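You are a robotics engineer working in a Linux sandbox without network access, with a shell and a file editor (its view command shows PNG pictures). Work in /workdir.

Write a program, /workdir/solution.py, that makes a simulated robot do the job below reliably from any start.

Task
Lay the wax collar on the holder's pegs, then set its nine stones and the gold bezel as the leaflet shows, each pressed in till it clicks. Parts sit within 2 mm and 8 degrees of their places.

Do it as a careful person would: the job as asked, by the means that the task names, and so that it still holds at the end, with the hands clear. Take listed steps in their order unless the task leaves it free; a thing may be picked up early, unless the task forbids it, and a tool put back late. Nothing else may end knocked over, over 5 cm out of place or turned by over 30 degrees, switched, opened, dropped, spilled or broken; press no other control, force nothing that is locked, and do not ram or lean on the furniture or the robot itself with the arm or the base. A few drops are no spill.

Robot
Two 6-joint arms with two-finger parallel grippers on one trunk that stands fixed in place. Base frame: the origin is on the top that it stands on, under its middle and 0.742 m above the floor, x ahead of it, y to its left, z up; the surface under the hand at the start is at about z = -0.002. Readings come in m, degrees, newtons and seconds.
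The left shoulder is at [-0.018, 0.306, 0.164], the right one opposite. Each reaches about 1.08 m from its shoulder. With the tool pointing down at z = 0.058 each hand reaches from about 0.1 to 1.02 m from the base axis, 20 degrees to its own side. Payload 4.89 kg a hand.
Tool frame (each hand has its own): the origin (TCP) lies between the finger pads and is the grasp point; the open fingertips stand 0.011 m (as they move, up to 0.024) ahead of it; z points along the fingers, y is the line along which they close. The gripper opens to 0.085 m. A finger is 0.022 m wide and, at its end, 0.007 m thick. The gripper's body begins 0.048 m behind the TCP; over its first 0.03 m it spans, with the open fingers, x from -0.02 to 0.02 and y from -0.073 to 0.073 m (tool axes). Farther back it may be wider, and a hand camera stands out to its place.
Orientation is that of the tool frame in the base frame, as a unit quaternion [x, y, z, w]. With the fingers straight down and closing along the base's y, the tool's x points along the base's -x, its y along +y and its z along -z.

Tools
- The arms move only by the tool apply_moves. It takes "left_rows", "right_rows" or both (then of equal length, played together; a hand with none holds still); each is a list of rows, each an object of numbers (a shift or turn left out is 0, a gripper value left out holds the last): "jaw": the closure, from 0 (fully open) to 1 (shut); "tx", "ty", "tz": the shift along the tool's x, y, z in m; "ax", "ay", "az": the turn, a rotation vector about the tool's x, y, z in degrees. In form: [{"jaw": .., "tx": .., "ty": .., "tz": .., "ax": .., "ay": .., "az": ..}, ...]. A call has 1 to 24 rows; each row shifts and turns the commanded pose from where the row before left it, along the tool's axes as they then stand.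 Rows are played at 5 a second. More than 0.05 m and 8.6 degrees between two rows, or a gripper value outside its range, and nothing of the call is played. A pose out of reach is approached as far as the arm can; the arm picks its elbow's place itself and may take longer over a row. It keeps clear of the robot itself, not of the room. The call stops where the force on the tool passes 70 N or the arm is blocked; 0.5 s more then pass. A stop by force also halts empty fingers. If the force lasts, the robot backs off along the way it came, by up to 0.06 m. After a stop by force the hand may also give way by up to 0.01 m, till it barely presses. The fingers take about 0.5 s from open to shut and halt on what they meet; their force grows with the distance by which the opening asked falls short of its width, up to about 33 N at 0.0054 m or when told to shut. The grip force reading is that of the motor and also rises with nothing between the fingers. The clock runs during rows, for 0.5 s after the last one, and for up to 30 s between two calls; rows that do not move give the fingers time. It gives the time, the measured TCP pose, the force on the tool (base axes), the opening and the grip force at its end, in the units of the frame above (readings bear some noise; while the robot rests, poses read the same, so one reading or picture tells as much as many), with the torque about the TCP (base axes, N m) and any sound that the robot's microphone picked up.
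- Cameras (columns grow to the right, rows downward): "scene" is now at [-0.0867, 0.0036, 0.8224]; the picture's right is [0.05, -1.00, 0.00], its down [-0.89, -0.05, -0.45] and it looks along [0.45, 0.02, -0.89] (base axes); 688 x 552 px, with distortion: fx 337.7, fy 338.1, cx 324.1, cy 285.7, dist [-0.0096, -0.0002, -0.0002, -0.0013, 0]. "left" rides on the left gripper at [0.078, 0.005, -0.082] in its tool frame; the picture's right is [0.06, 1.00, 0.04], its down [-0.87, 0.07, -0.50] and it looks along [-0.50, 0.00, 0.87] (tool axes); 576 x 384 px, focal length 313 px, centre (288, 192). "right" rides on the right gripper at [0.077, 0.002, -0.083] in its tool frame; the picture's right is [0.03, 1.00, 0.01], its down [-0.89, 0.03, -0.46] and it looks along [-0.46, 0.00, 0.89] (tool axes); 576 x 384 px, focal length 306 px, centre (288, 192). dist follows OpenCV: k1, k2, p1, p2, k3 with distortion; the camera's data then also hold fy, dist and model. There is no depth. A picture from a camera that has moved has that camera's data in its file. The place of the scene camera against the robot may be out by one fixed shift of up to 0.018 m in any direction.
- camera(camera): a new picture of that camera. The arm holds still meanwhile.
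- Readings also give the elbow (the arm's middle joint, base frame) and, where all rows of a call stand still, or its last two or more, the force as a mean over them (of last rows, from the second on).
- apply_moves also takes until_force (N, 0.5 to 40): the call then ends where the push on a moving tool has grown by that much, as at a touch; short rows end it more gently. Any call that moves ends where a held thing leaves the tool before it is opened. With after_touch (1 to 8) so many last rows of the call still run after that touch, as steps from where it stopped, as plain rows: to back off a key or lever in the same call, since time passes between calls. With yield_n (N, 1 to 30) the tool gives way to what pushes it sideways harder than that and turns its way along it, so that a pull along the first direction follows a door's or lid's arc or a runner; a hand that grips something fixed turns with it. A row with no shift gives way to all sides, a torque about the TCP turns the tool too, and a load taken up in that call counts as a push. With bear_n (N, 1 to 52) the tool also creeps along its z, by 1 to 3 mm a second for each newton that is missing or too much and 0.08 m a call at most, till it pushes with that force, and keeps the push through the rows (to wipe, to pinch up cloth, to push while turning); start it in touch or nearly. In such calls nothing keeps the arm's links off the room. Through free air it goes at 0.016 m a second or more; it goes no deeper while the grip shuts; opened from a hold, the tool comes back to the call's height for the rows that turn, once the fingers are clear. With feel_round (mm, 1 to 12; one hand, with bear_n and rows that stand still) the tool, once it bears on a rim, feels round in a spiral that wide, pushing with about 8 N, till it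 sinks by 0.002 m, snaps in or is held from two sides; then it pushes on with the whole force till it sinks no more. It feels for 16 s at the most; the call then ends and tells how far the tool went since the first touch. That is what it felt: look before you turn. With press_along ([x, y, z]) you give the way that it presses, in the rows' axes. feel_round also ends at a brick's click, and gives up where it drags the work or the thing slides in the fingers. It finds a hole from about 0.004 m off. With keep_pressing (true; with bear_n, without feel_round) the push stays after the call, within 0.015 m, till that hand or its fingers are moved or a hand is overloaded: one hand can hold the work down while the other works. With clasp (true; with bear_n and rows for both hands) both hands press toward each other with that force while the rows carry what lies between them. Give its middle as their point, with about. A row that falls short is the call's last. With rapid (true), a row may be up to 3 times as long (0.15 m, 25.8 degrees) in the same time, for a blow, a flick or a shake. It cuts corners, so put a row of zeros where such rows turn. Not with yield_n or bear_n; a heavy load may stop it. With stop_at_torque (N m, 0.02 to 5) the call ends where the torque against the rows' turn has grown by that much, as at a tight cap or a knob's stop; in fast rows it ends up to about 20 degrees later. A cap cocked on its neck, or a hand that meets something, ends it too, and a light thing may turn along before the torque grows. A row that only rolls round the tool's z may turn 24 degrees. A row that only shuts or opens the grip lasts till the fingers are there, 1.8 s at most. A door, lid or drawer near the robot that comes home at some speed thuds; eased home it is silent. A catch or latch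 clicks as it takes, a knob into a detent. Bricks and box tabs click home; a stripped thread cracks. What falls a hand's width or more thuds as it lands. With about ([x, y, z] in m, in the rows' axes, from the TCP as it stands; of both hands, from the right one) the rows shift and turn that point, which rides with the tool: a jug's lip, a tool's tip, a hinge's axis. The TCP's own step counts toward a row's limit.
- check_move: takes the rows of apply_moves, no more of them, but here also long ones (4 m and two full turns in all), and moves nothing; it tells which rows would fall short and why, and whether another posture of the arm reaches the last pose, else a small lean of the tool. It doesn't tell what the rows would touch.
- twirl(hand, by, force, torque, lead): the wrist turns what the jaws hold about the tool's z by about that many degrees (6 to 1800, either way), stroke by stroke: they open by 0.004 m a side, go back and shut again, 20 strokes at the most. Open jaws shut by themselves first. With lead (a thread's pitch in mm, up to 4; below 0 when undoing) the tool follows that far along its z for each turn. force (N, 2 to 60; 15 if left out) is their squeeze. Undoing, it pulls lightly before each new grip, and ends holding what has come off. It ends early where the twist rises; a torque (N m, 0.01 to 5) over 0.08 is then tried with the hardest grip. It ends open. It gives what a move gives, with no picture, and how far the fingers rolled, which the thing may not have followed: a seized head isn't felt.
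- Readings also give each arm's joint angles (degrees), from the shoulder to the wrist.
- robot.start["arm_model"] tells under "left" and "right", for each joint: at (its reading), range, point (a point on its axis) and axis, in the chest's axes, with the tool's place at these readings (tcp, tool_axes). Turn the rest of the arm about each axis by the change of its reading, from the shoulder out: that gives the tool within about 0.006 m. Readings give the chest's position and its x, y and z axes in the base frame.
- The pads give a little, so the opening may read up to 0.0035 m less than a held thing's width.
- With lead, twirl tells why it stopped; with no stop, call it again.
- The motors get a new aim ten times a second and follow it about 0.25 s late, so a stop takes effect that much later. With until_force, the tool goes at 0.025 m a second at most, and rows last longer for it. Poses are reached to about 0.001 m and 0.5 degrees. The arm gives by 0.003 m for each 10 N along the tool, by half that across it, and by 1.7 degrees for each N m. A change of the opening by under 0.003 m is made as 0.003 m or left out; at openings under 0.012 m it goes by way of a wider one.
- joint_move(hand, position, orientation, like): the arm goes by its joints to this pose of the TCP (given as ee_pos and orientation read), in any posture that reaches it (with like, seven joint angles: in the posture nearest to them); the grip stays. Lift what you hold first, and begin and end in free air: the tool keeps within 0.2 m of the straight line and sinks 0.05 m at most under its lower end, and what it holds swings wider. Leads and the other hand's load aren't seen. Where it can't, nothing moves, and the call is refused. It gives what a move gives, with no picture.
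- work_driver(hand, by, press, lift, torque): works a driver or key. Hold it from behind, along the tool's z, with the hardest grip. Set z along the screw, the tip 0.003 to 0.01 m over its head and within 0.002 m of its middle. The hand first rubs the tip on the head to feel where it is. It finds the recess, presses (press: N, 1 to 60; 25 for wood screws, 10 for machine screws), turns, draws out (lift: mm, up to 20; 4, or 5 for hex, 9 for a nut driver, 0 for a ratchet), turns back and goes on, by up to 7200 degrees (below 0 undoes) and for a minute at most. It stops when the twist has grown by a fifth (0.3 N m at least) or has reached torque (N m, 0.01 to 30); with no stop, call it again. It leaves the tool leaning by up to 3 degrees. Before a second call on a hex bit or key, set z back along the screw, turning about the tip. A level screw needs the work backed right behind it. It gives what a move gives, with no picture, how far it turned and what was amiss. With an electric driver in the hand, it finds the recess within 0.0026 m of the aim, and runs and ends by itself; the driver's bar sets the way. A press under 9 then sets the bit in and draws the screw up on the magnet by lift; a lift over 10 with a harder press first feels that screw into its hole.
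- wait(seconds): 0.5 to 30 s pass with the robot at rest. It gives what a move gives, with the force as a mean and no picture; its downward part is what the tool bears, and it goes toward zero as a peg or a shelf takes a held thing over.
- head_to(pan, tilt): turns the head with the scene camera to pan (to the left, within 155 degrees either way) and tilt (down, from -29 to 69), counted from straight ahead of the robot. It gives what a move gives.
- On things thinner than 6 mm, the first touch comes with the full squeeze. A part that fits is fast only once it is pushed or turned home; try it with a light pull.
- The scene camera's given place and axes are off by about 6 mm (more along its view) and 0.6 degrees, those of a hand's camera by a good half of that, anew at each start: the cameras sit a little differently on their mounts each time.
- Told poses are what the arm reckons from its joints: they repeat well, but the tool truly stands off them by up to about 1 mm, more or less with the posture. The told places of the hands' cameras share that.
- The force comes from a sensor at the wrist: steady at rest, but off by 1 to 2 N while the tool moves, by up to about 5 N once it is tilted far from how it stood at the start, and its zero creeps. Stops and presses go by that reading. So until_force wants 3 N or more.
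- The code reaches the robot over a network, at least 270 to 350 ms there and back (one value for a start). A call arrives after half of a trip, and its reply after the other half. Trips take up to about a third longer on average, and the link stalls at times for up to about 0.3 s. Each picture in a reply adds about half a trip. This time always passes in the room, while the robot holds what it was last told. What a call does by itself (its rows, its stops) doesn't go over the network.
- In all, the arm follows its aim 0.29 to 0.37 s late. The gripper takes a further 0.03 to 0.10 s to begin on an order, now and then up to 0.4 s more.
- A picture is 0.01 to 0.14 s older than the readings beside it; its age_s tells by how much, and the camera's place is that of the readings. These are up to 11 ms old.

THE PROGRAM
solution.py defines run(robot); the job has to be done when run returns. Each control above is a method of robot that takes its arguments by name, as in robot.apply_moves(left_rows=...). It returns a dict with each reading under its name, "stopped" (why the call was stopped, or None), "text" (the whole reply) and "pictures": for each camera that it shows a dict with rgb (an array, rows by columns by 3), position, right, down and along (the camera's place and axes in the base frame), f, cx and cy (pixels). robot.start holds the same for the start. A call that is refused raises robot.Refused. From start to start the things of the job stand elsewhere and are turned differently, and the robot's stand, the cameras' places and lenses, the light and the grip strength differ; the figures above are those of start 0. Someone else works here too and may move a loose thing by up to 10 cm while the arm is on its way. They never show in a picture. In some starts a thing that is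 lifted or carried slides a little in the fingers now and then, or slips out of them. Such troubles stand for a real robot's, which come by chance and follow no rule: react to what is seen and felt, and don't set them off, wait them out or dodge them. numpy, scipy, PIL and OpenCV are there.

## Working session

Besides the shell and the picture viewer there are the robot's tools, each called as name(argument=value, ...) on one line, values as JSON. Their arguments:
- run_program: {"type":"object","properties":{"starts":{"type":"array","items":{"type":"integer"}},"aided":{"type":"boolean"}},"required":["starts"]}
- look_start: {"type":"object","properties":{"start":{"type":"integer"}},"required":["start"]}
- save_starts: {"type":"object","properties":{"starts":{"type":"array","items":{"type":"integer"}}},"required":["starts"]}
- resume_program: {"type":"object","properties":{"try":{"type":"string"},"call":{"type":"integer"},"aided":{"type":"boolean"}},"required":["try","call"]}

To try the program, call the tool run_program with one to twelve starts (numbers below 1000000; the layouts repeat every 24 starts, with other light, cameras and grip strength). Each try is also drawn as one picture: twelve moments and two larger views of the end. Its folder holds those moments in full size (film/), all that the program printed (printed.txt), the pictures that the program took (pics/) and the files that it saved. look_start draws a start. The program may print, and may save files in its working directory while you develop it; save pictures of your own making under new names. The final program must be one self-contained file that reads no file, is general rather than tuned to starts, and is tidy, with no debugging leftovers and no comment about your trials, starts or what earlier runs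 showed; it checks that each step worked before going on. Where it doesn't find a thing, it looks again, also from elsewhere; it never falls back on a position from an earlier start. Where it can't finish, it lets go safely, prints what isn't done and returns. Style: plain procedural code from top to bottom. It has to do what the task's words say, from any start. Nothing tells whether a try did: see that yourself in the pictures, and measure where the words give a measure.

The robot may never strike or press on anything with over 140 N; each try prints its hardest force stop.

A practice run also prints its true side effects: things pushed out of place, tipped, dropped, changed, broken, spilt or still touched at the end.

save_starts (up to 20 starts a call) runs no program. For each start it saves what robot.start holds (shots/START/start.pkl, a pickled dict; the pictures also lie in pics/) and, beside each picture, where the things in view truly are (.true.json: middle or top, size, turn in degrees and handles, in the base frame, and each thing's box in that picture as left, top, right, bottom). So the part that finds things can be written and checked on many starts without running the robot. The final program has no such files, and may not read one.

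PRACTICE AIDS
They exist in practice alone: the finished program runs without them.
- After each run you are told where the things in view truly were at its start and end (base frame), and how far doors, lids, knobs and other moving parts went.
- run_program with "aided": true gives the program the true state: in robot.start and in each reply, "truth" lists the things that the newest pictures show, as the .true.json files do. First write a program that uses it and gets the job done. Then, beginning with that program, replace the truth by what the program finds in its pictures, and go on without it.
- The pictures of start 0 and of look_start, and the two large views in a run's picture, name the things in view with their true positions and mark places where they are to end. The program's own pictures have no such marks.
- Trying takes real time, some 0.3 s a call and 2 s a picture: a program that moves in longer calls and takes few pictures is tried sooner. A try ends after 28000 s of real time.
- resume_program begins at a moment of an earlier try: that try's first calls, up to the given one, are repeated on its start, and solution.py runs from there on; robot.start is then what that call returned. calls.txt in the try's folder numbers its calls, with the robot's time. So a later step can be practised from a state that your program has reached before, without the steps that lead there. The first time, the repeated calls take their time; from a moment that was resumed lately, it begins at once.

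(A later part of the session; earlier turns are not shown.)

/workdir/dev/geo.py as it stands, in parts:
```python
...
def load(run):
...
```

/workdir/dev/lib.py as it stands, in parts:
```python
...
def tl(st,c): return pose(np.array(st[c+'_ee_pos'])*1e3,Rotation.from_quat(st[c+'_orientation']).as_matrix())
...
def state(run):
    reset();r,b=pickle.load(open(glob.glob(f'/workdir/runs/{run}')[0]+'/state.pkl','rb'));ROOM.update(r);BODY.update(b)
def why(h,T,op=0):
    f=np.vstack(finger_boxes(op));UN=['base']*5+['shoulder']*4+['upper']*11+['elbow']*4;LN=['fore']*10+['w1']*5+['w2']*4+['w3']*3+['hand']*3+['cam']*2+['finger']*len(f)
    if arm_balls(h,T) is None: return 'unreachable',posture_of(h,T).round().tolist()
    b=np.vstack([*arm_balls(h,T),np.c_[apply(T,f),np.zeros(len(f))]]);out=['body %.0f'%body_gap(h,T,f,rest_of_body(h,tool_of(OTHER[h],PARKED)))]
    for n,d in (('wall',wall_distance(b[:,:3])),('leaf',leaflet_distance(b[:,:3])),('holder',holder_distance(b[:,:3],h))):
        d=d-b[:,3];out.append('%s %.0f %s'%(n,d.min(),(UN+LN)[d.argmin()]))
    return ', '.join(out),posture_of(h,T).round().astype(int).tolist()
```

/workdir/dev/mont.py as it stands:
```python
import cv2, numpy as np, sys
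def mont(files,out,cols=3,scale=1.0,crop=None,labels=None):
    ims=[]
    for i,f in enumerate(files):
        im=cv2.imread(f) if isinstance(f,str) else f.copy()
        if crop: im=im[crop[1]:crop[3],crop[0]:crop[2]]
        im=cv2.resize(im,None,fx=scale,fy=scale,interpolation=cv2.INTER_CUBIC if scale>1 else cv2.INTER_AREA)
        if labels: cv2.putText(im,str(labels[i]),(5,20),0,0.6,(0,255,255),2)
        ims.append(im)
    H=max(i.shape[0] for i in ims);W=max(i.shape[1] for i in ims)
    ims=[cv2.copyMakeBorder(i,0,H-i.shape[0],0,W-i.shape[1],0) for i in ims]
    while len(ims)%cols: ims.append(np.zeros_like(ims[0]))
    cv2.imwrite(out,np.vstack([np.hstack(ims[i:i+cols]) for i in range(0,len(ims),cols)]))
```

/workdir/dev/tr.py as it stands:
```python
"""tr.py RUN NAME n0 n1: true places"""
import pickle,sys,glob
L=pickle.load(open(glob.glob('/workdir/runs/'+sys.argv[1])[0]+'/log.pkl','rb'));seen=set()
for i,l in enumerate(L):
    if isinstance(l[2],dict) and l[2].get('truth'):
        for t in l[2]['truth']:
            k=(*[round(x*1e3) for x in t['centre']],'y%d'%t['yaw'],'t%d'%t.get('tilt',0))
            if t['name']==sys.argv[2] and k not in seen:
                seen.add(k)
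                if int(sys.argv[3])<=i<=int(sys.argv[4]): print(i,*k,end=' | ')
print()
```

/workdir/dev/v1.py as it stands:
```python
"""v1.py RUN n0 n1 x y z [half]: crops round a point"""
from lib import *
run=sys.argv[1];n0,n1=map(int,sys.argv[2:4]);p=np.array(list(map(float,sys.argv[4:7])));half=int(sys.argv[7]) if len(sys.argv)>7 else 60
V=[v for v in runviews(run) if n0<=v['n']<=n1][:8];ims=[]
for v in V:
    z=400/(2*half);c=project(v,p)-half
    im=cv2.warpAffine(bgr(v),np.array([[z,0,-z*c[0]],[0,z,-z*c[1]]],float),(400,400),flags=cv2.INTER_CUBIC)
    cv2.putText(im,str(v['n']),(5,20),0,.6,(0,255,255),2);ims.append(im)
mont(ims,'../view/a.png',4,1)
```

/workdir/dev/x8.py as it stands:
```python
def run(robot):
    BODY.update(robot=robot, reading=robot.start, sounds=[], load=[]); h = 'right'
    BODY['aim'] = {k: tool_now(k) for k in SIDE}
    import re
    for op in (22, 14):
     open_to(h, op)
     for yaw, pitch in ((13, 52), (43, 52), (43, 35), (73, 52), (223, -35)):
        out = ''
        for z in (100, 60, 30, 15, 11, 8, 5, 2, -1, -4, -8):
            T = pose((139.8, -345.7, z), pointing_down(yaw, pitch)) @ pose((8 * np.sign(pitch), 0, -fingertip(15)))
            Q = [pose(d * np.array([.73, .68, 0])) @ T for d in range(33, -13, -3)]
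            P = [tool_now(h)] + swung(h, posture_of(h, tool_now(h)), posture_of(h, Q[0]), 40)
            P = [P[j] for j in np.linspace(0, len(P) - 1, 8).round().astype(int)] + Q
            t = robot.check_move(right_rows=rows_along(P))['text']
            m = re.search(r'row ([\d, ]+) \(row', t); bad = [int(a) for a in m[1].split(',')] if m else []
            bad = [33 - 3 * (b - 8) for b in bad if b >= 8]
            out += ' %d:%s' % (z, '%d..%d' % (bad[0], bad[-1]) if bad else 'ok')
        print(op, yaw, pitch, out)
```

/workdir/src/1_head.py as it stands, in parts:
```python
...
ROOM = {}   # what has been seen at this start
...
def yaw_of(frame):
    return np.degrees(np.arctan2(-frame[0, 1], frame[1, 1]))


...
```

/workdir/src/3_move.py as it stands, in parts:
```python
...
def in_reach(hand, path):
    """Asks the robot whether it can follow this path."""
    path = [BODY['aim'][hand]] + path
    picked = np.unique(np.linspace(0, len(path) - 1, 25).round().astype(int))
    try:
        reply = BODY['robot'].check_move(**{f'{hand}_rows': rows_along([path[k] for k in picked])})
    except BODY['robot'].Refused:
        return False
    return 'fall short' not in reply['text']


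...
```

run_program(starts=[111,135,146,147,148,149,150,151,152,153], aided=true)

```text
start 111: the program ran to its end; ended at 1881 s after 878 calls; force stops 0; side effects: none; picture: runs/046_start111/film.png
truly, at the start (base frame, m): wax collar model middle [0.188, 0.187, 0.017], turned -119.0 degrees; large oval stone middle [0.111, -0.168, 0.006], turned 82.0 degrees; square stone middle [0.359, -0.372, 0.011], turned 35.0 degrees; square stone middle [0.458, -0.241, 0.005], turned 126.0 degrees; small oval stone middle [0.331, -0.228, 0.006], turned -102.0 degrees; small oval stone middle [0.464, -0.3, 0.011], turned -100.0 degrees; round stone middle [0.339, -0.536, 0.005], turned 36.0 degrees; round stone middle [0.403, -0.366, 0.011], turned 113.0 degrees; small round stone middle [0.331, -0.376, 0.011], turned -180.0 degrees; small round stone middle [0.281, -0.258, 0.005], turned -106.0 degrees; beaded bezel middle [0.48, -0.505, 0.004], turned 87.0 degrees; leaflet middle [0.508, 0.056, 0.127], turned -81.0 degrees; shellac jar middle [0.682, -0.52, 0.053], turned -139.0 degrees; talc jar middle [0.694, -0.792, 0.053], turned -60.0 degrees; rubber pad middle [0.445, -0.916, 0.016], turned -92.0 degrees; wooden block middle [0.445, -0.916, 0.006], turned -92.0 degrees
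truly, at the end (base frame, m): wax collar model middle [0.323, -0.085, 0.032], turned -86.0 degrees; large oval stone middle [0.291, -0.087, 0.038], turned 94.0 degrees; square stone middle [0.294, -0.056, 0.038], turned -175.0 degrees; square stone middle [0.299, -0.118, 0.038], turned -85.0 degrees; small oval stone middle [0.305, -0.031, 0.038], turned 94.0 degrees; small oval stone middle [0.314, -0.14, 0.038], turned -87.0 degrees; round stone middle [0.322, -0.012, 0.038], turned 32.0 degrees; round stone middle [0.333, -0.157, 0.038], turned 126.0 degrees; small round stone middle [0.341, 0.001, 0.038], turned -134.0 degrees; small round stone middle [0.354, -0.167, 0.038], turned -18.0 degrees; beaded bezel middle [0.291, -0.087, 0.036], turned 96.0 degrees; leaflet middle [0.508, 0.056, 0.127], turned -81.0 degrees; stone sorting board middle [0.401, -0.367, 0.003], turned -92.0 degrees; model rest middle [0.188, 0.188, 0.007], turned -119.0 degrees
The collar is laid and all parts are in.
VERDICT [('small round stone', 68.8, [3.0, 1.0, 0.0]), ('small round stone', -68.8, [3.0, 1.0, 0.0])] [2.  0.6 0. ]
calls 878 pictures 155 snaps 10 clock 1880.4 cpu 172

start 135: the program ran to its end; ended at 1334 s after 632 calls; force stops 0; side effects: none; picture: runs/046_start135/film.png
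truly, at the start (base frame, m): wax collar model middle [0.188, 0.187, 0.017], turned -119.0 degrees; large oval stone middle [0.111, -0.168, 0.006], turned 82.0 degrees; square stone middle [0.359, -0.372, 0.011], turned 35.0 degrees; square stone middle [0.458, -0.241, 0.005], turned 126.0 degrees; small oval stone middle [0.464, -0.3, 0.011], turned -100.0 degrees; round stone middle [0.339, -0.536, 0.005], turned 36.0 degrees; beaded bezel middle [0.48, -0.505, 0.004], turned 87.0 degrees; leaflet middle [0.508, 0.056, 0.127], turned -81.0 degrees; rubber pad middle [0.445, -0.916, 0.016], turned -92.0 degrees; double mould frame middle [0.291, -1.057, 0.009], turned -136.0 degrees; rubber bed middle [0.51, -1.016, 0.006], turned -88.0 degrees
truly, at the end (base frame, m): wax collar model middle [0.324, -0.084, 0.032], turned -86.0 degrees; large oval stone middle [0.292, -0.087, 0.038], turned 95.0 degrees; square stone middle [0.295, -0.056, 0.038], turned 94.0 degrees; square stone middle [0.3, -0.118, 0.038], turned 94.0 degrees; small oval stone middle [0.315, -0.14, 0.038], turned -86.0 degrees; small oval stone middle [0.306, -0.031, 0.038], turned -86.0 degrees; round stone middle [0.322, -0.012, 0.038], turned 119.0 degrees; round stone middle [0.334, -0.156, 0.038], turned 169.0 degrees; small round stone middle [0.342, 0.001, 0.038], turned -73.0 degrees; small round stone middle [0.355, -0.166, 0.038], turned -48.0 degrees; beaded bezel middle [0.292, -0.087, 0.036], turned -86.0 degrees; leaflet middle [0.504, 0.054, 0.127], turned -82.0 degrees; stone sorting board middle [0.401, -0.367, 0.003], turned -92.0 degrees; model rest middle [0.187, 0.188, 0.007], turned -119.0 degrees
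The collar is laid and all parts are in.
VERDICT ok [1.5 1.1 0. ]
calls 632 pictures 115 snaps 10 clock 1332.9 cpu 104

start 146: the program ran to its end; ended at 1074 s after 521 calls; force stops 0; side effects: none; picture: runs/046_start146/film.png
truly, at the start (base frame, m): wax collar model middle [0.255, 0.443, 0.016], turned -120.0 degrees; large oval stone middle [0.443, 0.055, 0.005], turned 143.0 degrees; square stone middle [0.16, 0.199, 0.004], turned 8.0 degrees; square stone middle [0.1, -0.252, 0.004], turned -35.0 degrees; small oval stone middle [0.173, -0.007, 0.004], turned 6.0 degrees; small oval stone middle [0.173, -0.139, 0.004], turned 109.0 degrees; round stone middle [0.332, -0.011, 0.004], turned 166.0 degrees; round stone middle [0.267, -0.254, 0.004], turned 88.0 degrees; small round stone middle [0.416, -0.161, 0.004], turned -95.0 degrees; small round stone middle [0.317, -0.061, 0.01], turned 40.0 degrees; beaded bezel middle [0.109, 0.048, 0.003], turned 120.0 degrees; leaflet middle [0.584, 0.214, 0.135], turned -88.0 degrees; stone paper carton middle [0.598, 0.648, 0.034], turned -128.0 degrees; stone sorting board middle [0.312, -0.139, 0.002], turned -97.0 degrees; shellac jar middle [0.622, -0.339, 0.047], turned -152.0 degrees; model rest middle [0.246, 0.443, 0.006], turned -102.0 degrees
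truly, at the end (base frame, m): wax collar model middle [0.282, 0.133, 0.031], turned -89.0 degrees; large oval stone middle [0.25, 0.133, 0.038], turned 93.0 degrees; square stone middle [0.255, 0.101, 0.037], turned -179.0 degrees; square stone middle [0.255, 0.164, 0.037], turned 0.0 degrees; small oval stone middle [0.269, 0.078, 0.037], turned 91.0 degrees; small oval stone middle [0.267, 0.188, 0.037], turned 90.0 degrees; round stone middle [0.287, 0.06, 0.037], turned -140.0 degrees; round stone middle [0.285, 0.206, 0.037], turned 155.0 degrees; small round stone middle [0.306, 0.218, 0.037], turned -58.0 degrees; small round stone middle [0.308, 0.049, 0.037], turned -25.0 degrees; beaded bezel middle [0.25, 0.133, 0.036], turned 90.0 degrees; leaflet middle [0.584, 0.214, 0.135], turned -88.0 degrees; stone sorting board middle [0.312, -0.139, 0.002], turned -97.0 degrees; model rest middle [0.248, 0.445, 0.006], turned -102.0 degrees
The collar is laid and all parts are in.
VERDICT ok [2.4 0.1 0. ]
calls 521 pictures 89 snaps 10 clock 1073.2 cpu 85

start 147: the program ran to its end; ended at 1070 s after 535 calls; force stops 0; side effects: none; picture: runs/046_start147/film.png
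truly, at the start (base frame, m): wax collar model middle [0.321, 0.326, 0.016], turned 110.0 degrees; large oval stone middle [0.351, 0.044, 0.005], turned 155.0 degrees; square stone middle [0.321, -0.126, 0.004], turned -178.0 degrees; square stone middle [0.31, -0.273, 0.011], turned 92.0 degrees; small oval stone middle [0.217, -0.418, 0.004], turned -48.0 degrees; small oval stone middle [0.359, -0.123, 0.004], turned 11.0 degrees; round stone middle [0.246, -0.189, 0.011], turned -161.0 degrees; round stone middle [0.366, -0.298, 0.004], turned 145.0 degrees; small round stone middle [0.304, -0.056, 0.004], turned 98.0 degrees; small round stone middle [0.013, -0.25, 0.004], turned -10.0 degrees; beaded bezel middle [0.103, 0.049, 0.003], turned 80.0 degrees; leaflet middle [0.523, -0.061, 0.142], turned -89.0 degrees; shellac jar middle [0.583, -0.364, 0.046], turned -148.0 degrees; model rest middle [0.303, 0.302, 0.006], turned -58.0 degrees
truly, at the end (base frame, m): wax collar model middle [0.214, 0.005, 0.031], turned -88.0 degrees; large oval stone middle [0.182, 0.004, 0.037], turned 94.0 degrees; square stone middle [0.189, -0.026, 0.037], turned -88.0 degrees; square stone middle [0.186, 0.035, 0.037], turned -88.0 degrees; small oval stone middle [0.198, 0.059, 0.037], turned 92.0 degrees; small oval stone middle [0.202, -0.049, 0.037], turned -88.0 degrees; round stone middle [0.221, -0.066, 0.037], turned -136.0 degrees; round stone middle [0.215, 0.077, 0.037], turned -140.0 degrees; small round stone middle [0.235, 0.09, 0.037], turned 121.0 degrees; small round stone middle [0.242, -0.077, 0.037], turned 79.0 degrees; beaded bezel middle [0.182, 0.004, 0.035], turned 92.0 degrees; leaflet middle [0.523, -0.061, 0.142], turned -89.0 degrees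; stone sorting board middle [0.236, -0.272, 0.002], turned -102.0 degrees; model rest middle [0.304, 0.303, 0.006], turned -58.0 degrees
The collar is laid and all parts are in.
VERDICT ok [2.2 0.3 0. ]
calls 535 pictures 98 snaps 10 clock 1069.3 cpu 81

start 148: the program ran to its end; ended at 1133 s after 602 calls; force stops 1, the hardest at 71 N; side effects: none; picture: runs/046_start148/film.png
truly, at the start (base frame, m): wax collar model middle [0.315, 0.317, 0.009], turned -46.0 degrees; large oval stone middle [0.455, -0.353, -0.002], turned 141.0 degrees; square stone middle [0.257, -0.181, 0.004], turned -22.0 degrees; small oval stone middle [0.092, -0.002, -0.003], turned -28.0 degrees; small oval stone middle [0.424, -0.172, -0.003], turned -33.0 degrees; round stone middle [0.147, -0.132, -0.003], turned 60.0 degrees; round stone middle [0.41, -0.27, -0.003], turned 89.0 degrees; small round stone middle [0.409, -0.219, -0.003], turned -106.0 degrees; small round stone middle [0.434, 0.044, -0.003], turned 3.0 degrees; beaded bezel middle [0.26, -0.35, -0.004], turned 69.0 degrees; leaflet middle [0.599, 0.029, 0.126], turned -97.0 degrees; shellac jar middle [0.611, -0.353, 0.045], turned -95.0 degrees; talc jar middle [0.523, -0.695, 0.045], turned -154.0 degrees
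truly, at the end (base frame, m): wax collar model middle [0.311, 0.072, 0.025], turned -96.0 degrees; large oval stone middle [0.278, 0.076, 0.031], turned -96.0 degrees; square stone middle [0.287, 0.107, 0.031], turned 84.0 degrees; square stone middle [0.28, 0.044, 0.031], turned 174.0 degrees; small oval stone middle [0.291, 0.018, 0.031], turned 80.0 degrees; small oval stone middle [0.303, 0.129, 0.031], turned -98.0 degrees; round stone middle [0.323, 0.145, 0.031], turned 150.0 degrees; round stone middle [0.307, -0.002, 0.031], turned 151.0 degrees; small round stone middle [0.345, 0.155, 0.031], turned -61.0 degrees; small round stone middle [0.327, -0.016, 0.031], turned -16.0 degrees; beaded bezel middle [0.278, 0.076, 0.029], turned 83.0 degrees; leaflet middle [0.599, 0.029, 0.126], turned -97.0 degrees; model rest middle [0.313, 0.314, -0.001], turned -52.0 degrees; stone sorting board middle [0.299, -0.205, -0.005], turned -93.0 degrees
The collar is laid and all parts are in.
VERDICT ok [2.3 0.8 0. ]
calls 602 pictures 95 snaps 10 clock 1132.6 cpu 82

start 149: the program ran to its end; ended at 1877 s after 971 calls; force stops 2, the hardest at 70 N; side effects: none; picture: runs/046_start149/film.png
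truly, at the start (base frame, m): 
truly, at the end (base frame, m): 
FAILED round stone 53.7 661
The collar is laid and all parts are in.
VERDICT [('round stone', 53.7, [143.0, 0.0, 0.0])] [1.2 0.2 0. ]
calls 971 pictures 175 snaps 9 clock 1876.1 cpu 145

start 150: the program ran to its end; ended at 1745 s after 859 calls; force stops 0; side effects: none; picture: runs/046_start150/film.png
truly, at the start (base frame, m): wax collar model middle [0.296, 0.353, 0.016], turned -140.0 degrees; large oval stone middle [0.176, -0.126, 0.012], turned -148.0 degrees; square stone middle [0.419, -0.353, 0.005], turned 7.0 degrees; square stone middle [0.078, -0.202, 0.005], turned -171.0 degrees; small oval stone middle [0.096, -0.259, 0.005], turned -1.0 degrees; small oval stone middle [0.359, -0.047, 0.005], turned -58.0 degrees; round stone middle [0.218, -0.245, 0.011], turned -83.0 degrees; round stone middle [0.421, -0.184, 0.005], turned -23.0 degrees; small round stone middle [0.275, -0.092, 0.011], turned 101.0 degrees; small round stone middle [0.35, -0.257, 0.005], turned 19.0 degrees; beaded bezel middle [0.12, -0.048, 0.004], turned -40.0 degrees; leaflet middle [0.521, 0.128, 0.138], turned -99.0 degrees; shellac jar middle [0.527, -0.362, 0.051], turned -76.0 degrees; stone sorting board middle [0.243, -0.171, 0.003], turned -92.0 degrees; talc jar middle [0.521, -0.667, 0.051], turned -90.0 degrees
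truly, at the end (base frame, m): wax collar model middle [0.239, 0.085, 0.032], turned -95.0 degrees; large oval stone middle [0.207, 0.087, 0.038], turned -94.0 degrees; square stone middle [0.21, 0.056, 0.038], turned 85.0 degrees; square stone middle [0.215, 0.118, 0.038], turned -94.0 degrees; small oval stone middle [0.229, 0.14, 0.038], turned -96.0 degrees; small oval stone middle [0.221, 0.031, 0.038], turned -94.0 degrees; round stone middle [0.237, 0.012, 0.038], turned -84.0 degrees; round stone middle [0.249, 0.156, 0.038], turned -64.0 degrees; small round stone middle [0.257, -0.001, 0.038], turned 157.0 degrees; small round stone middle [0.27, 0.166, 0.038], turned -65.0 degrees; beaded bezel middle [0.207, 0.087, 0.036], turned -95.0 degrees; leaflet middle [0.521, 0.128, 0.138], turned -99.0 degrees; stone sorting board middle [0.243, -0.171, 0.003], turned -92.0 degrees; model rest middle [0.296, 0.354, 0.006], turned -140.0 degrees
The collar is laid and all parts are in.
VERDICT ok [1.8 0.  0. ]
calls 859 pictures 143 snaps 10 clock 1744.0 cpu 132

start 151: the program ran to its end; ended at 1276 s after 586 calls; force stops 0; side effects: none; picture: runs/046_start151/film.png
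truly, at the start (base frame, m): wax collar model middle [0.284, 0.33, 0.008], turned -65.0 degrees; large oval stone middle [0.078, 0.042, -0.002], turned 146.0 degrees; square stone middle [0.123, 0.118, -0.003], turned -150.0 degrees; square stone middle [0.249, -0.391, -0.003], turned -151.0 degrees; small oval stone middle [0.393, 0.174, -0.003], turned 33.0 degrees; small oval stone middle [0.124, -0.026, -0.003], turned -49.0 degrees; round stone middle [0.311, -0.145, -0.003], turned 121.0 degrees; round stone middle [0.169, -0.049, -0.003], turned -152.0 degrees; beaded bezel middle [0.138, -0.164, 0.001], turned -58.0 degrees; shellac jar middle [0.555, -0.369, 0.039], turned -137.0 degrees; leaflet middle [0.516, 0.017, 0.134], turned -96.0 degrees; model rest middle [0.28, 0.328, -0.002], turned -70.0 degrees; stone paper carton middle [0.583, 0.554, 0.029], turned -49.0 degrees; stone sorting board middle [0.157, -0.207, -0.006], turned -64.0 degrees
truly, at the end (base frame, m): wax collar model middle [0.237, 0.074, 0.024], turned -97.0 degrees; large oval stone middle [0.204, 0.078, 0.031], turned 84.0 degrees; square stone middle [0.206, 0.046, 0.03], turned 173.0 degrees; square stone middle [0.214, 0.109, 0.03], turned 173.0 degrees; small oval stone middle [0.216, 0.02, 0.03], turned 85.0 degrees; small oval stone middle [0.23, 0.131, 0.03], turned -94.0 degrees; round stone middle [0.232, 0.0, 0.03], turned -168.0 degrees; round stone middle [0.25, 0.147, 0.03], turned -16.0 degrees; small round stone middle [0.273, 0.157, 0.03], turned -168.0 degrees; small round stone middle [0.252, -0.015, 0.03], turned 119.0 degrees; beaded bezel middle [0.204, 0.078, 0.029], turned -97.0 degrees; leaflet middle [0.516, 0.017, 0.134], turned -96.0 degrees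; model rest middle [0.28, 0.328, -0.002], turned -70.0 degrees; stone sorting board middle [0.157, -0.207, -0.006], turned -64.0 degrees
The collar is laid and all parts are in.
VERDICT ok [1.5 0.  0. ]
calls 586 pictures 103 snaps 10 clock 1275.8 cpu 95

start 152: the program ran to its end; ended at 1188 s after 614 calls; force stops 0; side effects: none; picture: runs/046_start152/film.png
truly, at the start (base frame, m): wax collar model middle [0.227, 0.285, 0.011], turned -106.0 degrees; large oval stone middle [0.156, 0.033, 0.001], turned -178.0 degrees; square stone middle [0.389, 0.089, 0.0], turned 44.0 degrees; square stone middle [0.359, -0.401, 0.0], turned -132.0 degrees; small oval stone middle [0.315, -0.12, 0.0], turned -171.0 degrees; small oval stone middle [0.439, -0.357, 0.0], turned -81.0 degrees; round stone middle [0.257, -0.284, 0.006], turned -137.0 degrees; round stone middle [0.413, 0.013, 0.0], turned 163.0 degrees; small round stone middle [0.429, 0.087, 0.0], turned -40.0 degrees; small round stone middle [0.158, -0.362, 0.006], turned 88.0 degrees; beaded bezel middle [0.097, -0.105, -0.002], turned -124.0 degrees; leaflet middle [0.561, 0.003, 0.119], turned -97.0 degrees; shellac jar middle [0.545, -0.459, 0.048], turned -81.0 degrees; stone paper carton middle [0.588, 0.518, 0.032], turned -105.0 degrees; model rest middle [0.226, 0.285, 0.001], turned -106.0 degrees; stone sorting board middle [0.218, -0.269, -0.002], turned -86.0 degrees
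truly, at the end (base frame, m): wax collar model middle [0.261, 0.037, 0.027], turned -96.0 degrees; large oval stone middle [0.229, 0.04, 0.033], turned 84.0 degrees; square stone middle [0.231, 0.008, 0.033], turned 84.0 degrees; square stone middle [0.237, 0.07, 0.033], turned 174.0 degrees; small oval stone middle [0.252, 0.093, 0.033], turned -96.0 degrees; small oval stone middle [0.242, -0.017, 0.033], turned -95.0 degrees; round stone middle [0.258, -0.036, 0.033], turned -179.0 degrees; round stone middle [0.272, 0.109, 0.033], turned -123.0 degrees; small round stone middle [0.277, -0.05, 0.033], turned -80.0 degrees; small round stone middle [0.294, 0.119, 0.033], turned 59.0 degrees; beaded bezel middle [0.229, 0.04, 0.031], turned -96.0 degrees; leaflet middle [0.561, 0.003, 0.119], turned -97.0 degrees; model rest middle [0.226, 0.285, 0.001], turned -106.0 degrees; stone sorting board middle [0.218, -0.269, -0.002], turned -86.0 degrees
The collar is laid and all parts are in.
VERDICT ok [1.5 0.5 0. ]
calls 614 pictures 112 snaps 10 clock 1186.9 cpu 94

start 153: the program ran to its end; ended at 1659 s after 828 calls; force stops 0; side effects: none; picture: runs/046_start153/film.png
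truly, at the start (base frame, m): wax collar model middle [0.348, -0.254, 0.011], turned 97.0 degrees; large oval stone middle [0.222, -0.33, 0.0], turned -177.0 degrees; square stone middle [0.352, -0.42, 0.0], turned -139.0 degrees; square stone middle [0.232, -0.131, 0.0], turned 145.0 degrees; small oval stone middle [0.383, 0.148, 0.0], turned 70.0 degrees; round stone middle [0.229, 0.066, 0.0], turned 167.0 degrees; round stone middle [0.168, -0.273, 0.0], turned 132.0 degrees; small round stone middle [0.19, 0.314, 0.006], turned 7.0 degrees; small round stone middle [0.416, 0.065, 0.0], turned -10.0 degrees; beaded bezel middle [0.461, -0.439, -0.002], turned 167.0 degrees; shellac jar middle [0.676, -0.494, 0.046], turned -107.0 degrees; leaflet middle [0.584, -0.118, 0.136], turned -85.0 degrees; model rest middle [0.347, -0.254, 0.001], turned 101.0 degrees
truly, at the end (base frame, m): wax collar model middle [0.324, -0.002, 0.026], turned -90.0 degrees; large oval stone middle [0.291, -0.002, 0.033], turned -90.0 degrees; square stone middle [0.297, 0.029, 0.032], turned -90.0 degrees; square stone middle [0.297, -0.033, 0.032], turned 180.0 degrees; small oval stone middle [0.309, -0.056, 0.032], turned 90.0 degrees; small oval stone middle [0.31, 0.053, 0.032], turned 90.0 degrees; round stone middle [0.328, 0.07, 0.032], turned 77.0 degrees; round stone middle [0.327, -0.074, 0.032], turned 155.0 degrees; small round stone middle [0.348, -0.086, 0.032], turned 98.0 degrees; small round stone middle [0.349, 0.082, 0.032], turned -129.0 degrees; beaded bezel middle [0.291, -0.002, 0.031], turned -91.0 degrees; leaflet middle [0.584, -0.118, 0.136], turned -85.0 degrees; model rest middle [0.348, -0.254, 0.001], turned 102.0 degrees; stone sorting board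 middle [0.255, 0.305, -0.003], turned 49.0 degrees
The collar is laid and all parts are in.
VERDICT ok [2.3 0.3 0. ]
calls 828 pictures 141 snaps 10 clock 1658.4 cpu 133
```

```bash
cd /workdir/dev && python dig.py 046_start149 046_start150 046_start153 046_start111 | awk 'length>230 || /==/ || /STOP/' | cut -c1-1500; python dig.py 046_start148 | grep STOP; python tr.py 046_start135 "leaflet" 0 700 | cut -c1-300
```

```text
== /workdir/runs/046_start149
136 gold bezel 0.00 [R f.78 take<-0.5 -0.0 26.2> .96 h-4.4 seat .74 h1.5 p top-FAIL h0.7 p !STOP167 [R f.69 f.68 f.65 top h0.8 p !LOST188
378 round 53.70 [L f.94 take<-0.5 0.0 27.6> .91 h-3.2 seat-FAIL X DROP397 [- [L f.80 take-FAIL .70 h2.5 [L f.78 take-FAIL .75 h2.0 [L f.77 .76 take-FAIL .74 h1.3 [L f.81 .79 take-FAIL .81 h4.4 [L f.71 take-FAIL .58 h2.9 [L f.68 f.75 .75 take-FAIL .74 h2.4 [L f.66 f.74 take-FAIL .74 h2.0 !STOP526 [L f.77 take-FAIL .84 h4.6 [L f.74 .74 take-FAIL .58 h3.0 [L f.79 take-FAIL .60 h5.6 [L f.71 take-FAIL .79 h4.5 [L f.69 f.76 .75 take-FAIL .75 h2.5 [L f.73 take-FAIL .57 h2.1 [L f.79 take-FAIL .62 h3.1 [L f.74 take-FAIL .53 h5.6
661 round -53.70 [L f.70 f.77 take-FAIL .78 h1.9 [L f.80 take-FAIL .72 h4.8 [L f.68 f.71 .70 take-FAIL .71 h2.3 [L f.63 f.69 f.71 .71 take-FAIL .74 h2.1 [L f.81 take-FAIL .80 h1.7 [L f.85 .83 take-FAIL .63 h6.8 [L f.94 .93 take-FAIL .67 h7.4 [L f.94 .90 take<-11.3 -0.0 25.4>t52 .96 h-0.3 PUTDOWN h4.1 [L f.84 .83 take<0.3 -0.0 27.9> .83 h-2.8 seat .81 h1.6 p
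866 small round -68. [- [L f.94 take<0.2 -0.0 27.9> .97 h-3.4 seat-FAIL X !LOST892 [L f.83/T82 take<-10.0 -0.0 20.1>t61 .75 h0.5 PUTDOWN h1.9 [L f.93/T85 take<-10.7 0.0 20.2>t85 .89 h-1.3 PUTDOWN h2.3 [L f.89 take<0.1 -0.0 27.5> .90 h-3.1 seat .77 h1.5 *SNAP
== /workdir/runs/046_start150
481 round 53.70 [L f.88 .87 take<0.2 0.0 27.9> .86 h-4.2 seat-FAIL X DROP499 [L f.75/T39 f.75/T38 f.78/T38 take<-11.3 -2.1 17.2>t38 .86 h-3.0 PUTDOWN h3.4 [L f.91/T82 take<-10.7 -0.0 20.5>t82 .81 h-3.0 PUTDOWN h2.1 [L f.96 .95 take<0.1 -0.0 28.1> .89 h-3.9 seat .65 h1.9 p top h0.5 *SNAP
747 small round -68. [R f.91 take<-0.0 -0.0 27.8> .95 h-3.9 seat-FAIL X DROP766 [- [L f.73 take<-8.6 -0.0 20.1>t16 .84 h0.2 PUTDOWN h2.3 [L f.88/T88 take<-10.9 -0.0 20.3>t88 .84 h-1.2 PUTDOWN h2.7 [L f.96 take<0.1 -0.0 28.0> .95 h-3.9 seat .77 h1.9 p
== /workdir/runs/046_start153
330 lay_coll < locr .83 .84 [R f.79/T36 .75 take-FAIL .23 [- [R f.90/T46 take<-6.8 -0.0 18.0>t26 .78 h0.6 PUTDOWN XX h0.2 [R f.93/T83 take<-10.3 0.0 20.2>t83 .86 h-2.1 PUTDOWN X !LOST414 [- [R f.80/T38 take-FAIL .87 h4.9 [R f.88/T57 take<-10.1 0.0 18.5>t57 .66 h-2.9 PUTDOWN h4.3 [R f.89/T87 take<-10.9 0.0 20.5>t87 .80 h-2.1 PUTDOWN h2.6 [R f.96 .96 take-FAIL .91 h-3.1 !LOST507 [R f.96 .96 take<0.0 0.0 27.6> .85 h-3.2 PUTDOWN h4.5 [R f.97 .97 take<0.1 0.0 27.7> .94 h-3.5 seat .80 h2.3 p
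649 small round 68.8 [R f.99 .99 take<0.4 -0.0 27.7> .96 h-4.0 seat-FAIL X DROP670 [R f.81/T19 f.71 take<-8.2 -0.0 20.2>t16 .74 h0.1 PUTDOWN h1.8 [R f.89/T86 take<-10.4 0.0 21.7>t86 .89 h-0.2 PUTDOWN h3.4 [R f.94 take<0.2 0.0 27.8> .94 h-3.0 seat .88 h1.9 *SNAP
== /workdir/runs/046_start111
132 gold bezel 0.00 [R f.73 take<0.3 0.0 26.8> .75 h-4.9 seat-FAIL X DROP154 [- f.54/T44 f.46/T55 f.37 [L f.74 take-FAIL .39 [L f.73 take<3.7 0.0 18.9>t34 .51 h-6.2 PUTDOWN h-0.5 [L f.89/T89 take<-10.4 -0.0 19.0>t89 .79 h-10.3 PUTDOWN h2.8 [L f.83 take<-0.1 -0.0 26.5> .78 h-4.0 seat .58 h1.7 p
346 square -20.20 [L f.90 take<-0.1 0.0 27.3> .83 h-3.6 seat-FAIL X DROP364 [- [L f.73/T89 take<4.7 -3.9 25.1>t89 .47 h3.4 PUTDOWN h8.1 [L f.85/T84 take<-10.4 0.0 20.7>t84 .92 h-2.5 PUTDOWN h1.0 [L f.92 .92 take<-0.5 -0.0 27.5> .87 h-3.5 seat .44 h2.3 p
498 small oval -37.4 [- [L f.92/T36 take-FAIL .75 h9.5 [L f.76/T54 f.78/T52 f.77/T37 .77 take<-8.5 -0.0 20.7>t35 .66 h2.7 PUTDOWN h1.9 [L f.91/T86 f.90/T86 f.87/T86 take<-10.5 0.0 20.0>t86 .85 h-2.5 PUTDOWN h2.4 [L f.96 take<-0.4 -0.0 27.4> .92 h-3.4 seat-FAIL X DROP608
609 lay_coll < locl .83 .83 [- [L f.88/T39 f.86/T32 f.83/T32 take-FAIL .79 h5.2 [L f.77/T22 f.82/T45 take<-9.5 0.0 16.9>t45 .62 h-2.3 PUTDOWN h2.7 [L f.87/T83 take<-11.1 0.0 20.5>t84 .71 h-1.9 PUTDOWN h1.8 [L f.92 .91 take<0.0 0.0 27.7> .74 h-3.4 seat .94 h1.9 p
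161 square 20.20 [R f.78 take<9.5 0.0 26.5>t34 .85 h-1.3 PUTDOWN XXXXXXXXXX !STOP227 h4.5 [R f.93 .93 take<0.2 0.0 27.7> .90 h-3.9 seat .75 h1.7 p
0 508 56 127 y-81 t0 | 588 504 54 127 y-82 t0 | 
```

```bash
cd /workdir/dev && python tr.py 046_start149 "round stone" 396 760 | cut -c1-700; awk '$1>=408 && $1<=462' ../runs/046_start149/trace.txt | grep "locate_part\|right_way\|take_part\|lower_until\|open_to(left 0\|height_e"| cut -c1-170; awk '$1>=586 && $1<=592' ../runs/046_start135/trace.txt | cut -c1-190;  awk '$1>=222 && $1<=230' ../runs/046_start148/trace.txt | tail -5| cut -c1-230; cat > m10.py <<'E'
from lib import *
for run,n in (('046_start135',588),('046_start148',227)):
    state(run);L=pickle.load(open(f'../runs/{run}/log.pkl','rb'))
    for k in range(n-3,n+3):
        l=L[k]
        if l[0]=='apply_moves':
            h='left' if 'left_rows' in l[1] else 'right';T=tl(l[2],h);print(k,h,T[:3,3],why(h,T,13),l[2]['stopped'])
    print(ROOM['leaflet'][:3,3],yaw_of(ROOM['leaflet']),ROOM['leaflet width'])
E
python m10.py
```

```text
452 306 -70 5 y68 t0 | 453 307 -71 4 y70 t0 | 454 306 -71 5 y70 t0 | 526 306 -70 4 y71 t0 | 527 307 -70 5 y71 t0 | 737 306 -70 5 y71 t0 | 
 413   locate_part((view view) round stone [307.3, -69.1, 7.49]) -> {pose:<306.3 -69.9 -0.7 y-0.0 t0.0> scale:1.00 match:0.80 leeway:0}
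 413   right_way_up((view view) round stone {pose:<306.3 -69.9 -0.7 y-0.0 t0.0> scale:1.00 match:0.80 leeway:0}) -> <306.3 -69.9 -0.7 y-0.0 t0.0>
 413  take_part(left round stone <306.3 -69.9 -0.7 y-0.0 t0.0> view) -> None
 419   lower_until_touch(left <306.0 -73.0 26.9 y90.0 t0.0> 10) -> 2.53
 422    open_to(left 0) -> None | <305.7 -72.7 48.5 y90.2 t0.1> F[-0.2, 0.3, -0.6] op0.0 g42.7  
 429   locate_part((view view) round stone [307.28, -67.93, 7.49]) -> {pose:<306.4 -69.9 -0.3 y-0.0 t0.0> scale:1.00 match:0.78 leeway:0}
 429   right_way_up((view view) round stone {pose:<306.4 -69.9 -0.3 y-0.0 t0.0> scale:1.00 match:0.78 leeway:0}) -> <306.4 -69.9 -0.3 y-0.0 t0.0>
 429  take_part(left round stone <306.4 -69.9 -0.3 y-0.0 t0.0> view) -> None
 435   lower_until_touch(left <306.2 -73.1 27.1 y90.0 t0.0> 10) -> 2.05
 438    open_to(left 0) -> None | <306.2 -72.8 49.7 y90.2 t0.1> F[-0.4, 0.5, 0.2] op0.0 g42.5  
 445   locate_part((view view) round stone [308.41, -68.89, 7.49]) -> {pose:<306.4 -70.0 8.1 y-0.0 t0.0> scale:1.00 match:0.77 leeway:0}
 445   right_way_up((view view) round stone {pose:<306.4 -70.0 8.1 y-0.0 t0.0> scale:1.00 match:0.77 leeway:0}) -> <306.4 -69.9 -0.2 y-180.0 t0.0>
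 445  take_part(left round stone <306.4 -69.9 -0.2 y-180.0 t0.0> view) -> None
 451   lower_until_touch(left <310.9 -78.0 27.3 y120.0 t0.0> 10) -> 1.26
 452   height_error(left round stone <306.4 -70.2 -0.2 y-180.0 t0.0>) -> 0.00
 453   open_to(left 0) -> None | <311.1 -78.3 32.8 y120.1 t0.5> F[-1.0, 1.6, 8.7] op0.0 g42.7  
 456    open_to(left 0) -> None | <310.9 -78.3 48.9 y119.6 t0.4> F[-0.3, 0.8, 0.0] op0.0 g40.3  
 588     glide(right <655.5 -35.1 114.9 y175.9 t15.0>) -> True | <654.5 -34.0 115.0 y175.9 t14.9> F[1.0, 1.6, 0.7] op0.0 g62.4  
 590   spot_parts((view) small round stone [..]) -> ()
 590   look_at(right [720.0, -30.0, 7.9] 170 220.95 -15 (view)) -> view
 590    travel(right <681.2 17.6 163.4 y-39.1 t30.0>) -> True | <680.7 18.0 163.8 y-38.8 t30.0> F[1.4, 2.8, 0.4] op0.0 g62.2  
 222   travel(right <438.2 223.3 59.8 y-91.7 t34.8>) -> False | <150.0 -329.2 45.5 y-121.7 t34.8> F[-0.3, 0.8, -0.2] op18.9 g57.1  
 226    glide(right <150.7 -328.5 82.6 y-121.9 t35.0> until_force=20) -> False | <150.0 -329.2 45.5 y-121.7 t34.8> F[-0.3, 0.8, -0.2] op18.9 g57.1  
 227   travel(right <437.8 208.7 59.8 y88.3 t34.8>) -> False | <428.3 -371.4 21.9 y-19.4 t30.5> F[-0.4, -0.1, 0.5] op18.9 g56.3  d): the force on the tool passed its limit at 71
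586 right [531.5 -43.  350.4] ('body 170, wall 159 finger, leaf 65 finger, holder 243 base', [25, 585, 350, -7, 3, -42]) None
587 right [655.2 -34.7 350.1] ('body 170, wall 17 finger, leaf 125 finger, holder 243 base', [24, 701, 350, -13, -7, -152]) None
588 right [654.5 -34.  115. ] ('body 170, wall 18 finger, leaf 23 cam, holder 243 base', [25, 701, 115, -13, -7, -152]) None
[418.99  40.71  -4.  ] 8.0 409.0
226 right [ 150.  -329.2   45.5] ('body 21, wall 448 w2, leaf 249 finger, holder 176 finger', [21, 117, 46, 29, -20, 148]) None
228 right [ 150.  -329.2   45.5] ('body 21, wall 448 w2, leaf 249 finger, holder 176 finger', [21, 117, 46, 29, -20, 148]) None
229 right [ 408.5 -370.8   21.8] ('body 58, wall 248 cam, leaf 127 finger, holder 234 finger', [5, 352, 22, -10, -29, 26]) None
[496.51  38.72  -4.  ] -7.0 426.0
```

```bash
cd /workdir/dev && awk '$1>=168 && $1<=236' ../runs/046_start148/trace.txt | grep -v "doming\|spot_parts\|fit_out" | cut -c1-200 | head -44; cat > m11.py <<'E'
from lib import *
run='046_start148';state(run);L=pickle.load(open(f'../runs/{run}/log.pkl','rb'))
for k in list(range(174,183))+[226,227,228,229]:
    l=L[k]
    if l[0]=='apply_moves':
        h='right';T=tl(l[2],h);print(k,len(l[1]['right_rows']),T[:3,3],l[2]['right_joint angles'],l[2]['text'][:230].replace('\n',' '))
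    elif l[0]=='check_move': print(k,'check',l[2]['text'][:330].replace('\n',' '))
E
python m11.py
```

```text
 171   locate_part((view view) square stone [138.0, -346.0, 0.07]) -> {pose:<139.9 -345.9 -7.9 y103.1 t0.0> scale:1.05 match:0.78 leeway:0}
 171   right_way_up((view view) square stone {pose:<139.9 -345.9 -7.9 y103.1 t0.0> scale:1.05 match:0.78 leeway:0}) -> <139.9 -345.9 -7.9 y103.1 t0.0>
 171  take_part(right square stone <139.9 -345.9 -7.9 y103.1 t0.0> view) -> <9.5 0.0 26.5 y140.7 t34.8>
 171   open_to(right 25.16) -> None | <137.2 -326.4 91.6 y-99.6 t39.9> F[-0.3, 0.8, -0.3] op24.8 g0.0  
 172   travel(right <150.7 -328.5 41.2 y-121.9 t35.0>) -> True | <150.3 -328.1 41.5 y-121.7 t34.8> F[0.2, 0.6, 0.1] op24.8 g0.2  
 175    glide(right <150.7 -328.5 41.2 y-121.9 t35.0>) -> True | <150.3 -328.1 41.5 y-121.7 t34.8> F[0.2, 0.6, 0.1] op24.8 g0.2  
 177   glide(right <144.2 -339.3 28.2 y-121.8 t35.0> 8.00) -> True | <144.4 -338.6 28.5 y-121.7 t35.1> F[0.4, 1.7, 0.4] op24.8 g0.0  
 178   lower_until_touch(right <144.2 -339.3 19.2 y-121.8 t35.0> 10) -> -1.28
 178    glide(right <144.2 -339.3 9.2 y-121.8 t35.0> 1.50 until_force=3) -> False | <144.5 -339.0 17.9 y-121.7 t35.3> F[0.2, 0.9, 1.0] op24.8 g0.0  nd): the force on the tool changed by as much as
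 179   height_error(right square stone <140.1 -346.0 -8.0 y103.2 t0.0>) -> 0.42
 179   glide(right <144.2 -339.3 19.6 y-121.8 t35.0> 5.00) -> True | <144.3 -340.0 19.5 y-121.7 t35.3> F[0.2, 1.2, 0.3] op24.8 g0.1  
 180   open_to(right 0) -> None | <144.3 -340.0 19.7 y-121.7 t34.8> F[-0.1, 1.1, 0.7] op18.9 g56.6  
 181   glide(right <150.9 -328.7 41.6 y-121.8 t35.1> 8.00) -> True | <150.0 -329.4 41.5 y-121.7 t34.8> F[-0.1, 0.4, -0.3] op18.9 g56.6  
 182  put_down(right square stone <9.5 0.0 26.5 y140.7 t34.8>) -> [414.0, -96.0, -2.43]
 182   travel(right <431.6 -27.5 59.8 y28.3 t34.8>) -> False | <150.0 -329.2 45.5 y-121.7 t34.8> F[-0.1, 0.8, -0.5] op18.9 g57.3  
 186    glide(right <150.7 -328.5 82.6 y-121.9 t35.0> until_force=20) -> False | <150.0 -329.2 45.5 y-121.7 t34.8> F[-0.1, 0.8, -0.5] op18.9 g57.3  
 187   travel(right <455.8 147.8 59.8 y-31.7 t34.8>) -> False | <150.0 -329.2 45.5 y-121.7 t34.8> F[0.2, 0.9, -0.1] op18.9 g56.8  
 191    glide(right <150.7 -328.5 82.6 y-121.9 t35.0> until_force=20) -> False | <150.0 -329.2 45.5 y-121.7 t34.8> F[0.2, 0.9, -0.1] op18.9 g56.8  
 192   travel(right <430.7 -47.8 59.8 y-1.7 t34.8>) -> False | <150.0 -329.2 45.5 y-121.7 t34.8> F[0.1, 0.7, -0.6] op18.9 g57.3  
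 196    glide(right <150.7 -328.5 82.6 y-121.9 t35.0> until_force=20) -> False | <150.0 -329.2 45.5 y-121.7 t34.8> F[0.1, 0.7, -0.6] op18.9 g57.3  
 197   travel(right <455.8 171.8 59.8 y-31.7 t34.8>) -> False | <150.0 -329.2 45.5 y-121.7 t34.8> F[0.2, 0.7, -0.3] op18.9 g56.1  
 201    glide(right <150.7 -328.5 82.6 y-121.9 t35.0> until_force=20) -> False | <150.0 -329.2 45.5 y-121.7 t34.8> F[0.2, 0.7, -0.3] op18.9 g56.1  
 202   travel(right <455.6 164.5 59.8 y28.3 t34.8>) -> False | <150.0 -329.2 45.5 y-121.7 t34.8> F[0.0, 0.8, -0.3] op18.9 g56.6  
 206    glide(right <150.7 -328.5 82.6 y-121.9 t35.0> until_force=20) -> False | <150.0 -329.2 45.5 y-121.7 t34.8> F[0.0, 0.8, -0.3] op18.9 g56.6  
 207   travel(right <458.5 198.4 59.8 y-61.7 t34.8>) -> False | <150.0 -329.2 45.5 y-121.7 t34.8> F[0.0, 0.7, -0.5] op18.9 g56.6  
 211    glide(right <150.7 -328.5 82.6 y-121.9 t35.0> until_force=20) -> False | <150.0 -329.2 45.5 y-121.7 t34.8> F[0.0, 0.7, -0.5] op18.9 g56.6  
 212   travel(right <455.8 195.8 59.8 y-31.7 t34.8>) -> False | <150.0 -329.2 45.5 y-121.7 t34.8> F[-0.1, 0.6, -0.3] op18.9 g56.7  
 216    glide(right <150.7 -328.5 82.6 y-121.9 t35.0> until_force=20) -> False | <150.0 -329.2 45.5 y-121.7 t34.8> F[-0.1, 0.6, -0.3] op18.9 g56.7  
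 217   travel(right <454.7 192.2 59.8 y-1.7 t34.8>) -> False | <150.0 -329.2 45.5 y-121.7 t34.8> F[-0.3, 0.7, -0.5] op18.9 g57.1  
 221    glide(right <150.7 -328.5 82.6 y-121.9 t35.0> until_force=20) -> False | <150.0 -329.2 45.5 y-121.7 t34.8> F[-0.3, 0.7, -0.5] op18.9 g57.1  
 222   travel(right <438.2 223.3 59.8 y-91.7 t34.8>) -> False | <150.0 -329.2 45.5 y-121.7 t34.8> F[-0.3, 0.8, -0.2] op18.9 g57.1  
 226    glide(right <150.7 -328.5 82.6 y-121.9 t35.0> until_force=20) -> False | <150.0 -329.2 45.5 y-121.7 t34.8> F[-0.3, 0.8, -0.2] op18.9 g57.1  
 227   travel(right <437.8 208.7 59.8 y88.3 t34.8>) -> False | <428.3 -371.4 21.9 y-19.4 t30.5> F[-0.4, -0.1, 0.5] op18.9 g56.3  d): the force on the tool passed its limit at 71
 231   travel(right <414.2 -88.7 59.8 y-91.7 t34.8>) -> True | <414.0 -88.7 58.9 y-91.6 t34.8> F[-0.5, 0.4, 0.3] op18.9 g56.7  
 234   glide(right <414.2 -88.7 29.8 y-91.7 t34.8> until_force=8) -> True | <414.2 -88.6 29.7 y-91.6 t34.8> F[-0.2, 0.6, 0.1] op18.9 g56.7  
 235   lower_until_touch(right <414.2 -88.7 15.8 y-91.7 t34.8> 0) -> 4.46
 235    glide(right <414.2 -88.7 15.8 y-91.7 t34.8> 1.50 until_force=3) -> False | <414.0 -88.8 20.3 y-91.6 t35.0> F[-0.3, 0.9, 0.8] op18.9 g56.6  nd): the force on the tool changed by as much as
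 236   open_to(right 26.90) -> None | <414.0 -88.8 20.2 y-91.6 t35.0> F[-0.4, 0.8, 0.3] op27.3 g0.0  
174 21 [ 150.2 -327.9   82.2] [21.8, -25.7, 0.0, 149.4, 94.5, 109.8, 148.7] clock: 363.1 left_ee_pos: [0.0997, 0.1296, 0.7001] left_orientation: [0.0, 1.0, 0.001, 0.0] left_ft_force: [0.7, 0.1, -0.3] left_mean force: [0.71, 0.16, -0.15] left_wrist_torque: [-0.01, 0.1, 0.0] left_opening: 0.0348 left_grippe
175 4 [ 150.3 -328.1   41.5] [21.7, -18.5, 0.0, 153.7, 106.0, 109.8, 148.6] clock: 364.9 left_ee_pos: [0.0998, 0.1297, 0.7001] left_orientation: [-0.001, 1.0, 0.001, 0.0] left_ft_force: [0.6, 0.2, -0.2] left_mean force: [0.56, 0.11, -0.15] left_wrist_torque: [-0.02, 0.1, 0.02] left_opening: 0.0348 left_gr
177 5 [ 144.4 -338.6   28.5] [20.0, -18.0, 0.0, 156.4, 109.5, 110.9, 147.1] clock: 367.3 left_ee_pos: [0.0998, 0.1297, 0.7001] left_orientation: [-0.001, 1.0, 0.001, 0.0] left_ft_force: [0.9, 0.1, -0.4] left_mean force: [0.55, 0.1, -0.16] left_wrist_torque: [-0.02, 0.13, 0.0] left_opening: 0.0348 left_gri
178 15 [ 144.5 -339.    17.9] [20.0, -15.0, 0.0, 157.4, 113.4, 111.0, 147.2] clock: 370.0 left_ee_pos: [0.0998, 0.1297, 0.7001] left_orientation: [-0.001, 1.0, 0.001, 0.0] left_ft_force: [0.5, 0.1, 0.1] left_wrist_torque: [-0.01, 0.08, 0.0] left_opening: 0.0348 left_gripper_force: 0.0 left_joint angles: [5
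179 3 [ 144.3 -340.    19.5] [19.7, -15.8, 0.0, 157.4, 112.7, 111.1, 147.0] clock: 371.6 left_ee_pos: [0.0998, 0.1297, 0.7001] left_orientation: [-0.001, 1.0, 0.001, 0.0] left_ft_force: [0.3, -0.1, -0.3] left_mean force: [0.51, 0.09, -0.15] left_wrist_torque: [0.01, 0.05, 0.01] left_opening: 0.0348 left_g
180 3 [ 144.3 -340.    19.7] [19.4, -16.4, 0.0, 157.6, 112.8, 111.0, 146.4] clock: 373.3 left_ee_pos: [0.0998, 0.1297, 0.7001] left_orientation: [-0.001, 1.0, 0.001, 0.0] left_ft_force: [0.6, 0.0, -0.3] left_mean force: [0.49, 0.09, -0.18] left_wrist_torque: [0.01, 0.11, 0.0] left_opening: 0.0348 left_gri
181 6 [ 150.  -329.4   41.5] [21.5, -18.7, 0.0, 153.8, 106.0, 109.9, 148.4] clock: 375.5 left_ee_pos: [0.0997, 0.1296, 0.7001] left_orientation: [-0.001, 1.0, 0.001, 0.0] left_ft_force: [0.4, 0.1, -0.2] left_mean force: [0.52, 0.05, -0.21] left_wrist_torque: [-0.02, 0.07, 0.0] left_opening: 0.0348 left_gr
182 check right hand would fall short: row 1 (row 1: the arm would meet the robot's body; short by 0.037 m and 0.0 degrees; another posture of the arm reaches the last pose)
226 4 [ 150.  -329.2   45.5] [21.5, -19.5, 0.0, 153.4, 104.8, 109.9, 148.4] clock: 398.9 left_ee_pos: [0.0998, 0.1297, 0.7001] left_orientation: [-0.001, 1.0, 0.001, 0.0] left_ft_force: [0.4, -0.1, -0.1] left_wrist_torque: [0.03, 0.06, 0.01] left_opening: 0.0348 left_gripper_force: 0.0 left_joint angles: 
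227 check every row is in reach
228 24 [ 150.  -329.2   45.5] [21.5, -19.5, 0.0, 153.4, 104.8, 109.9, 148.4] clock: 400.4 left_ee_pos: [0.0998, 0.1297, 0.7001] left_orientation: [-0.001, 1.0, 0.001, 0.0] left_ft_force: [0.1, 0.1, 0.0] left_wrist_torque: [-0.02, 0.04, 0.01] left_opening: 0.0348 left_gripper_force: 0.1 left_joint angles: [
229 24 [ 408.5 -370.8   21.8] [5.3, 11.1, 0.0, 148.9, 170.3, 119.0, 25.4] clock: 406.2 left_ee_pos: [0.0998, 0.1297, 0.7001] left_orientation: [-0.001, 1.0, 0.001, 0.0] left_ft_force: [0.4, 0.2, -0.2] left_wrist_torque: [-0.02, 0.06, 0.0] left_opening: 0.0348 left_gripper_force: 0.0 left_joint angles: [
```

```bash
cd /workdir/dev && python v1.py 046_start149 405 452 306 -70 5 70
```

```text
(no output)
```

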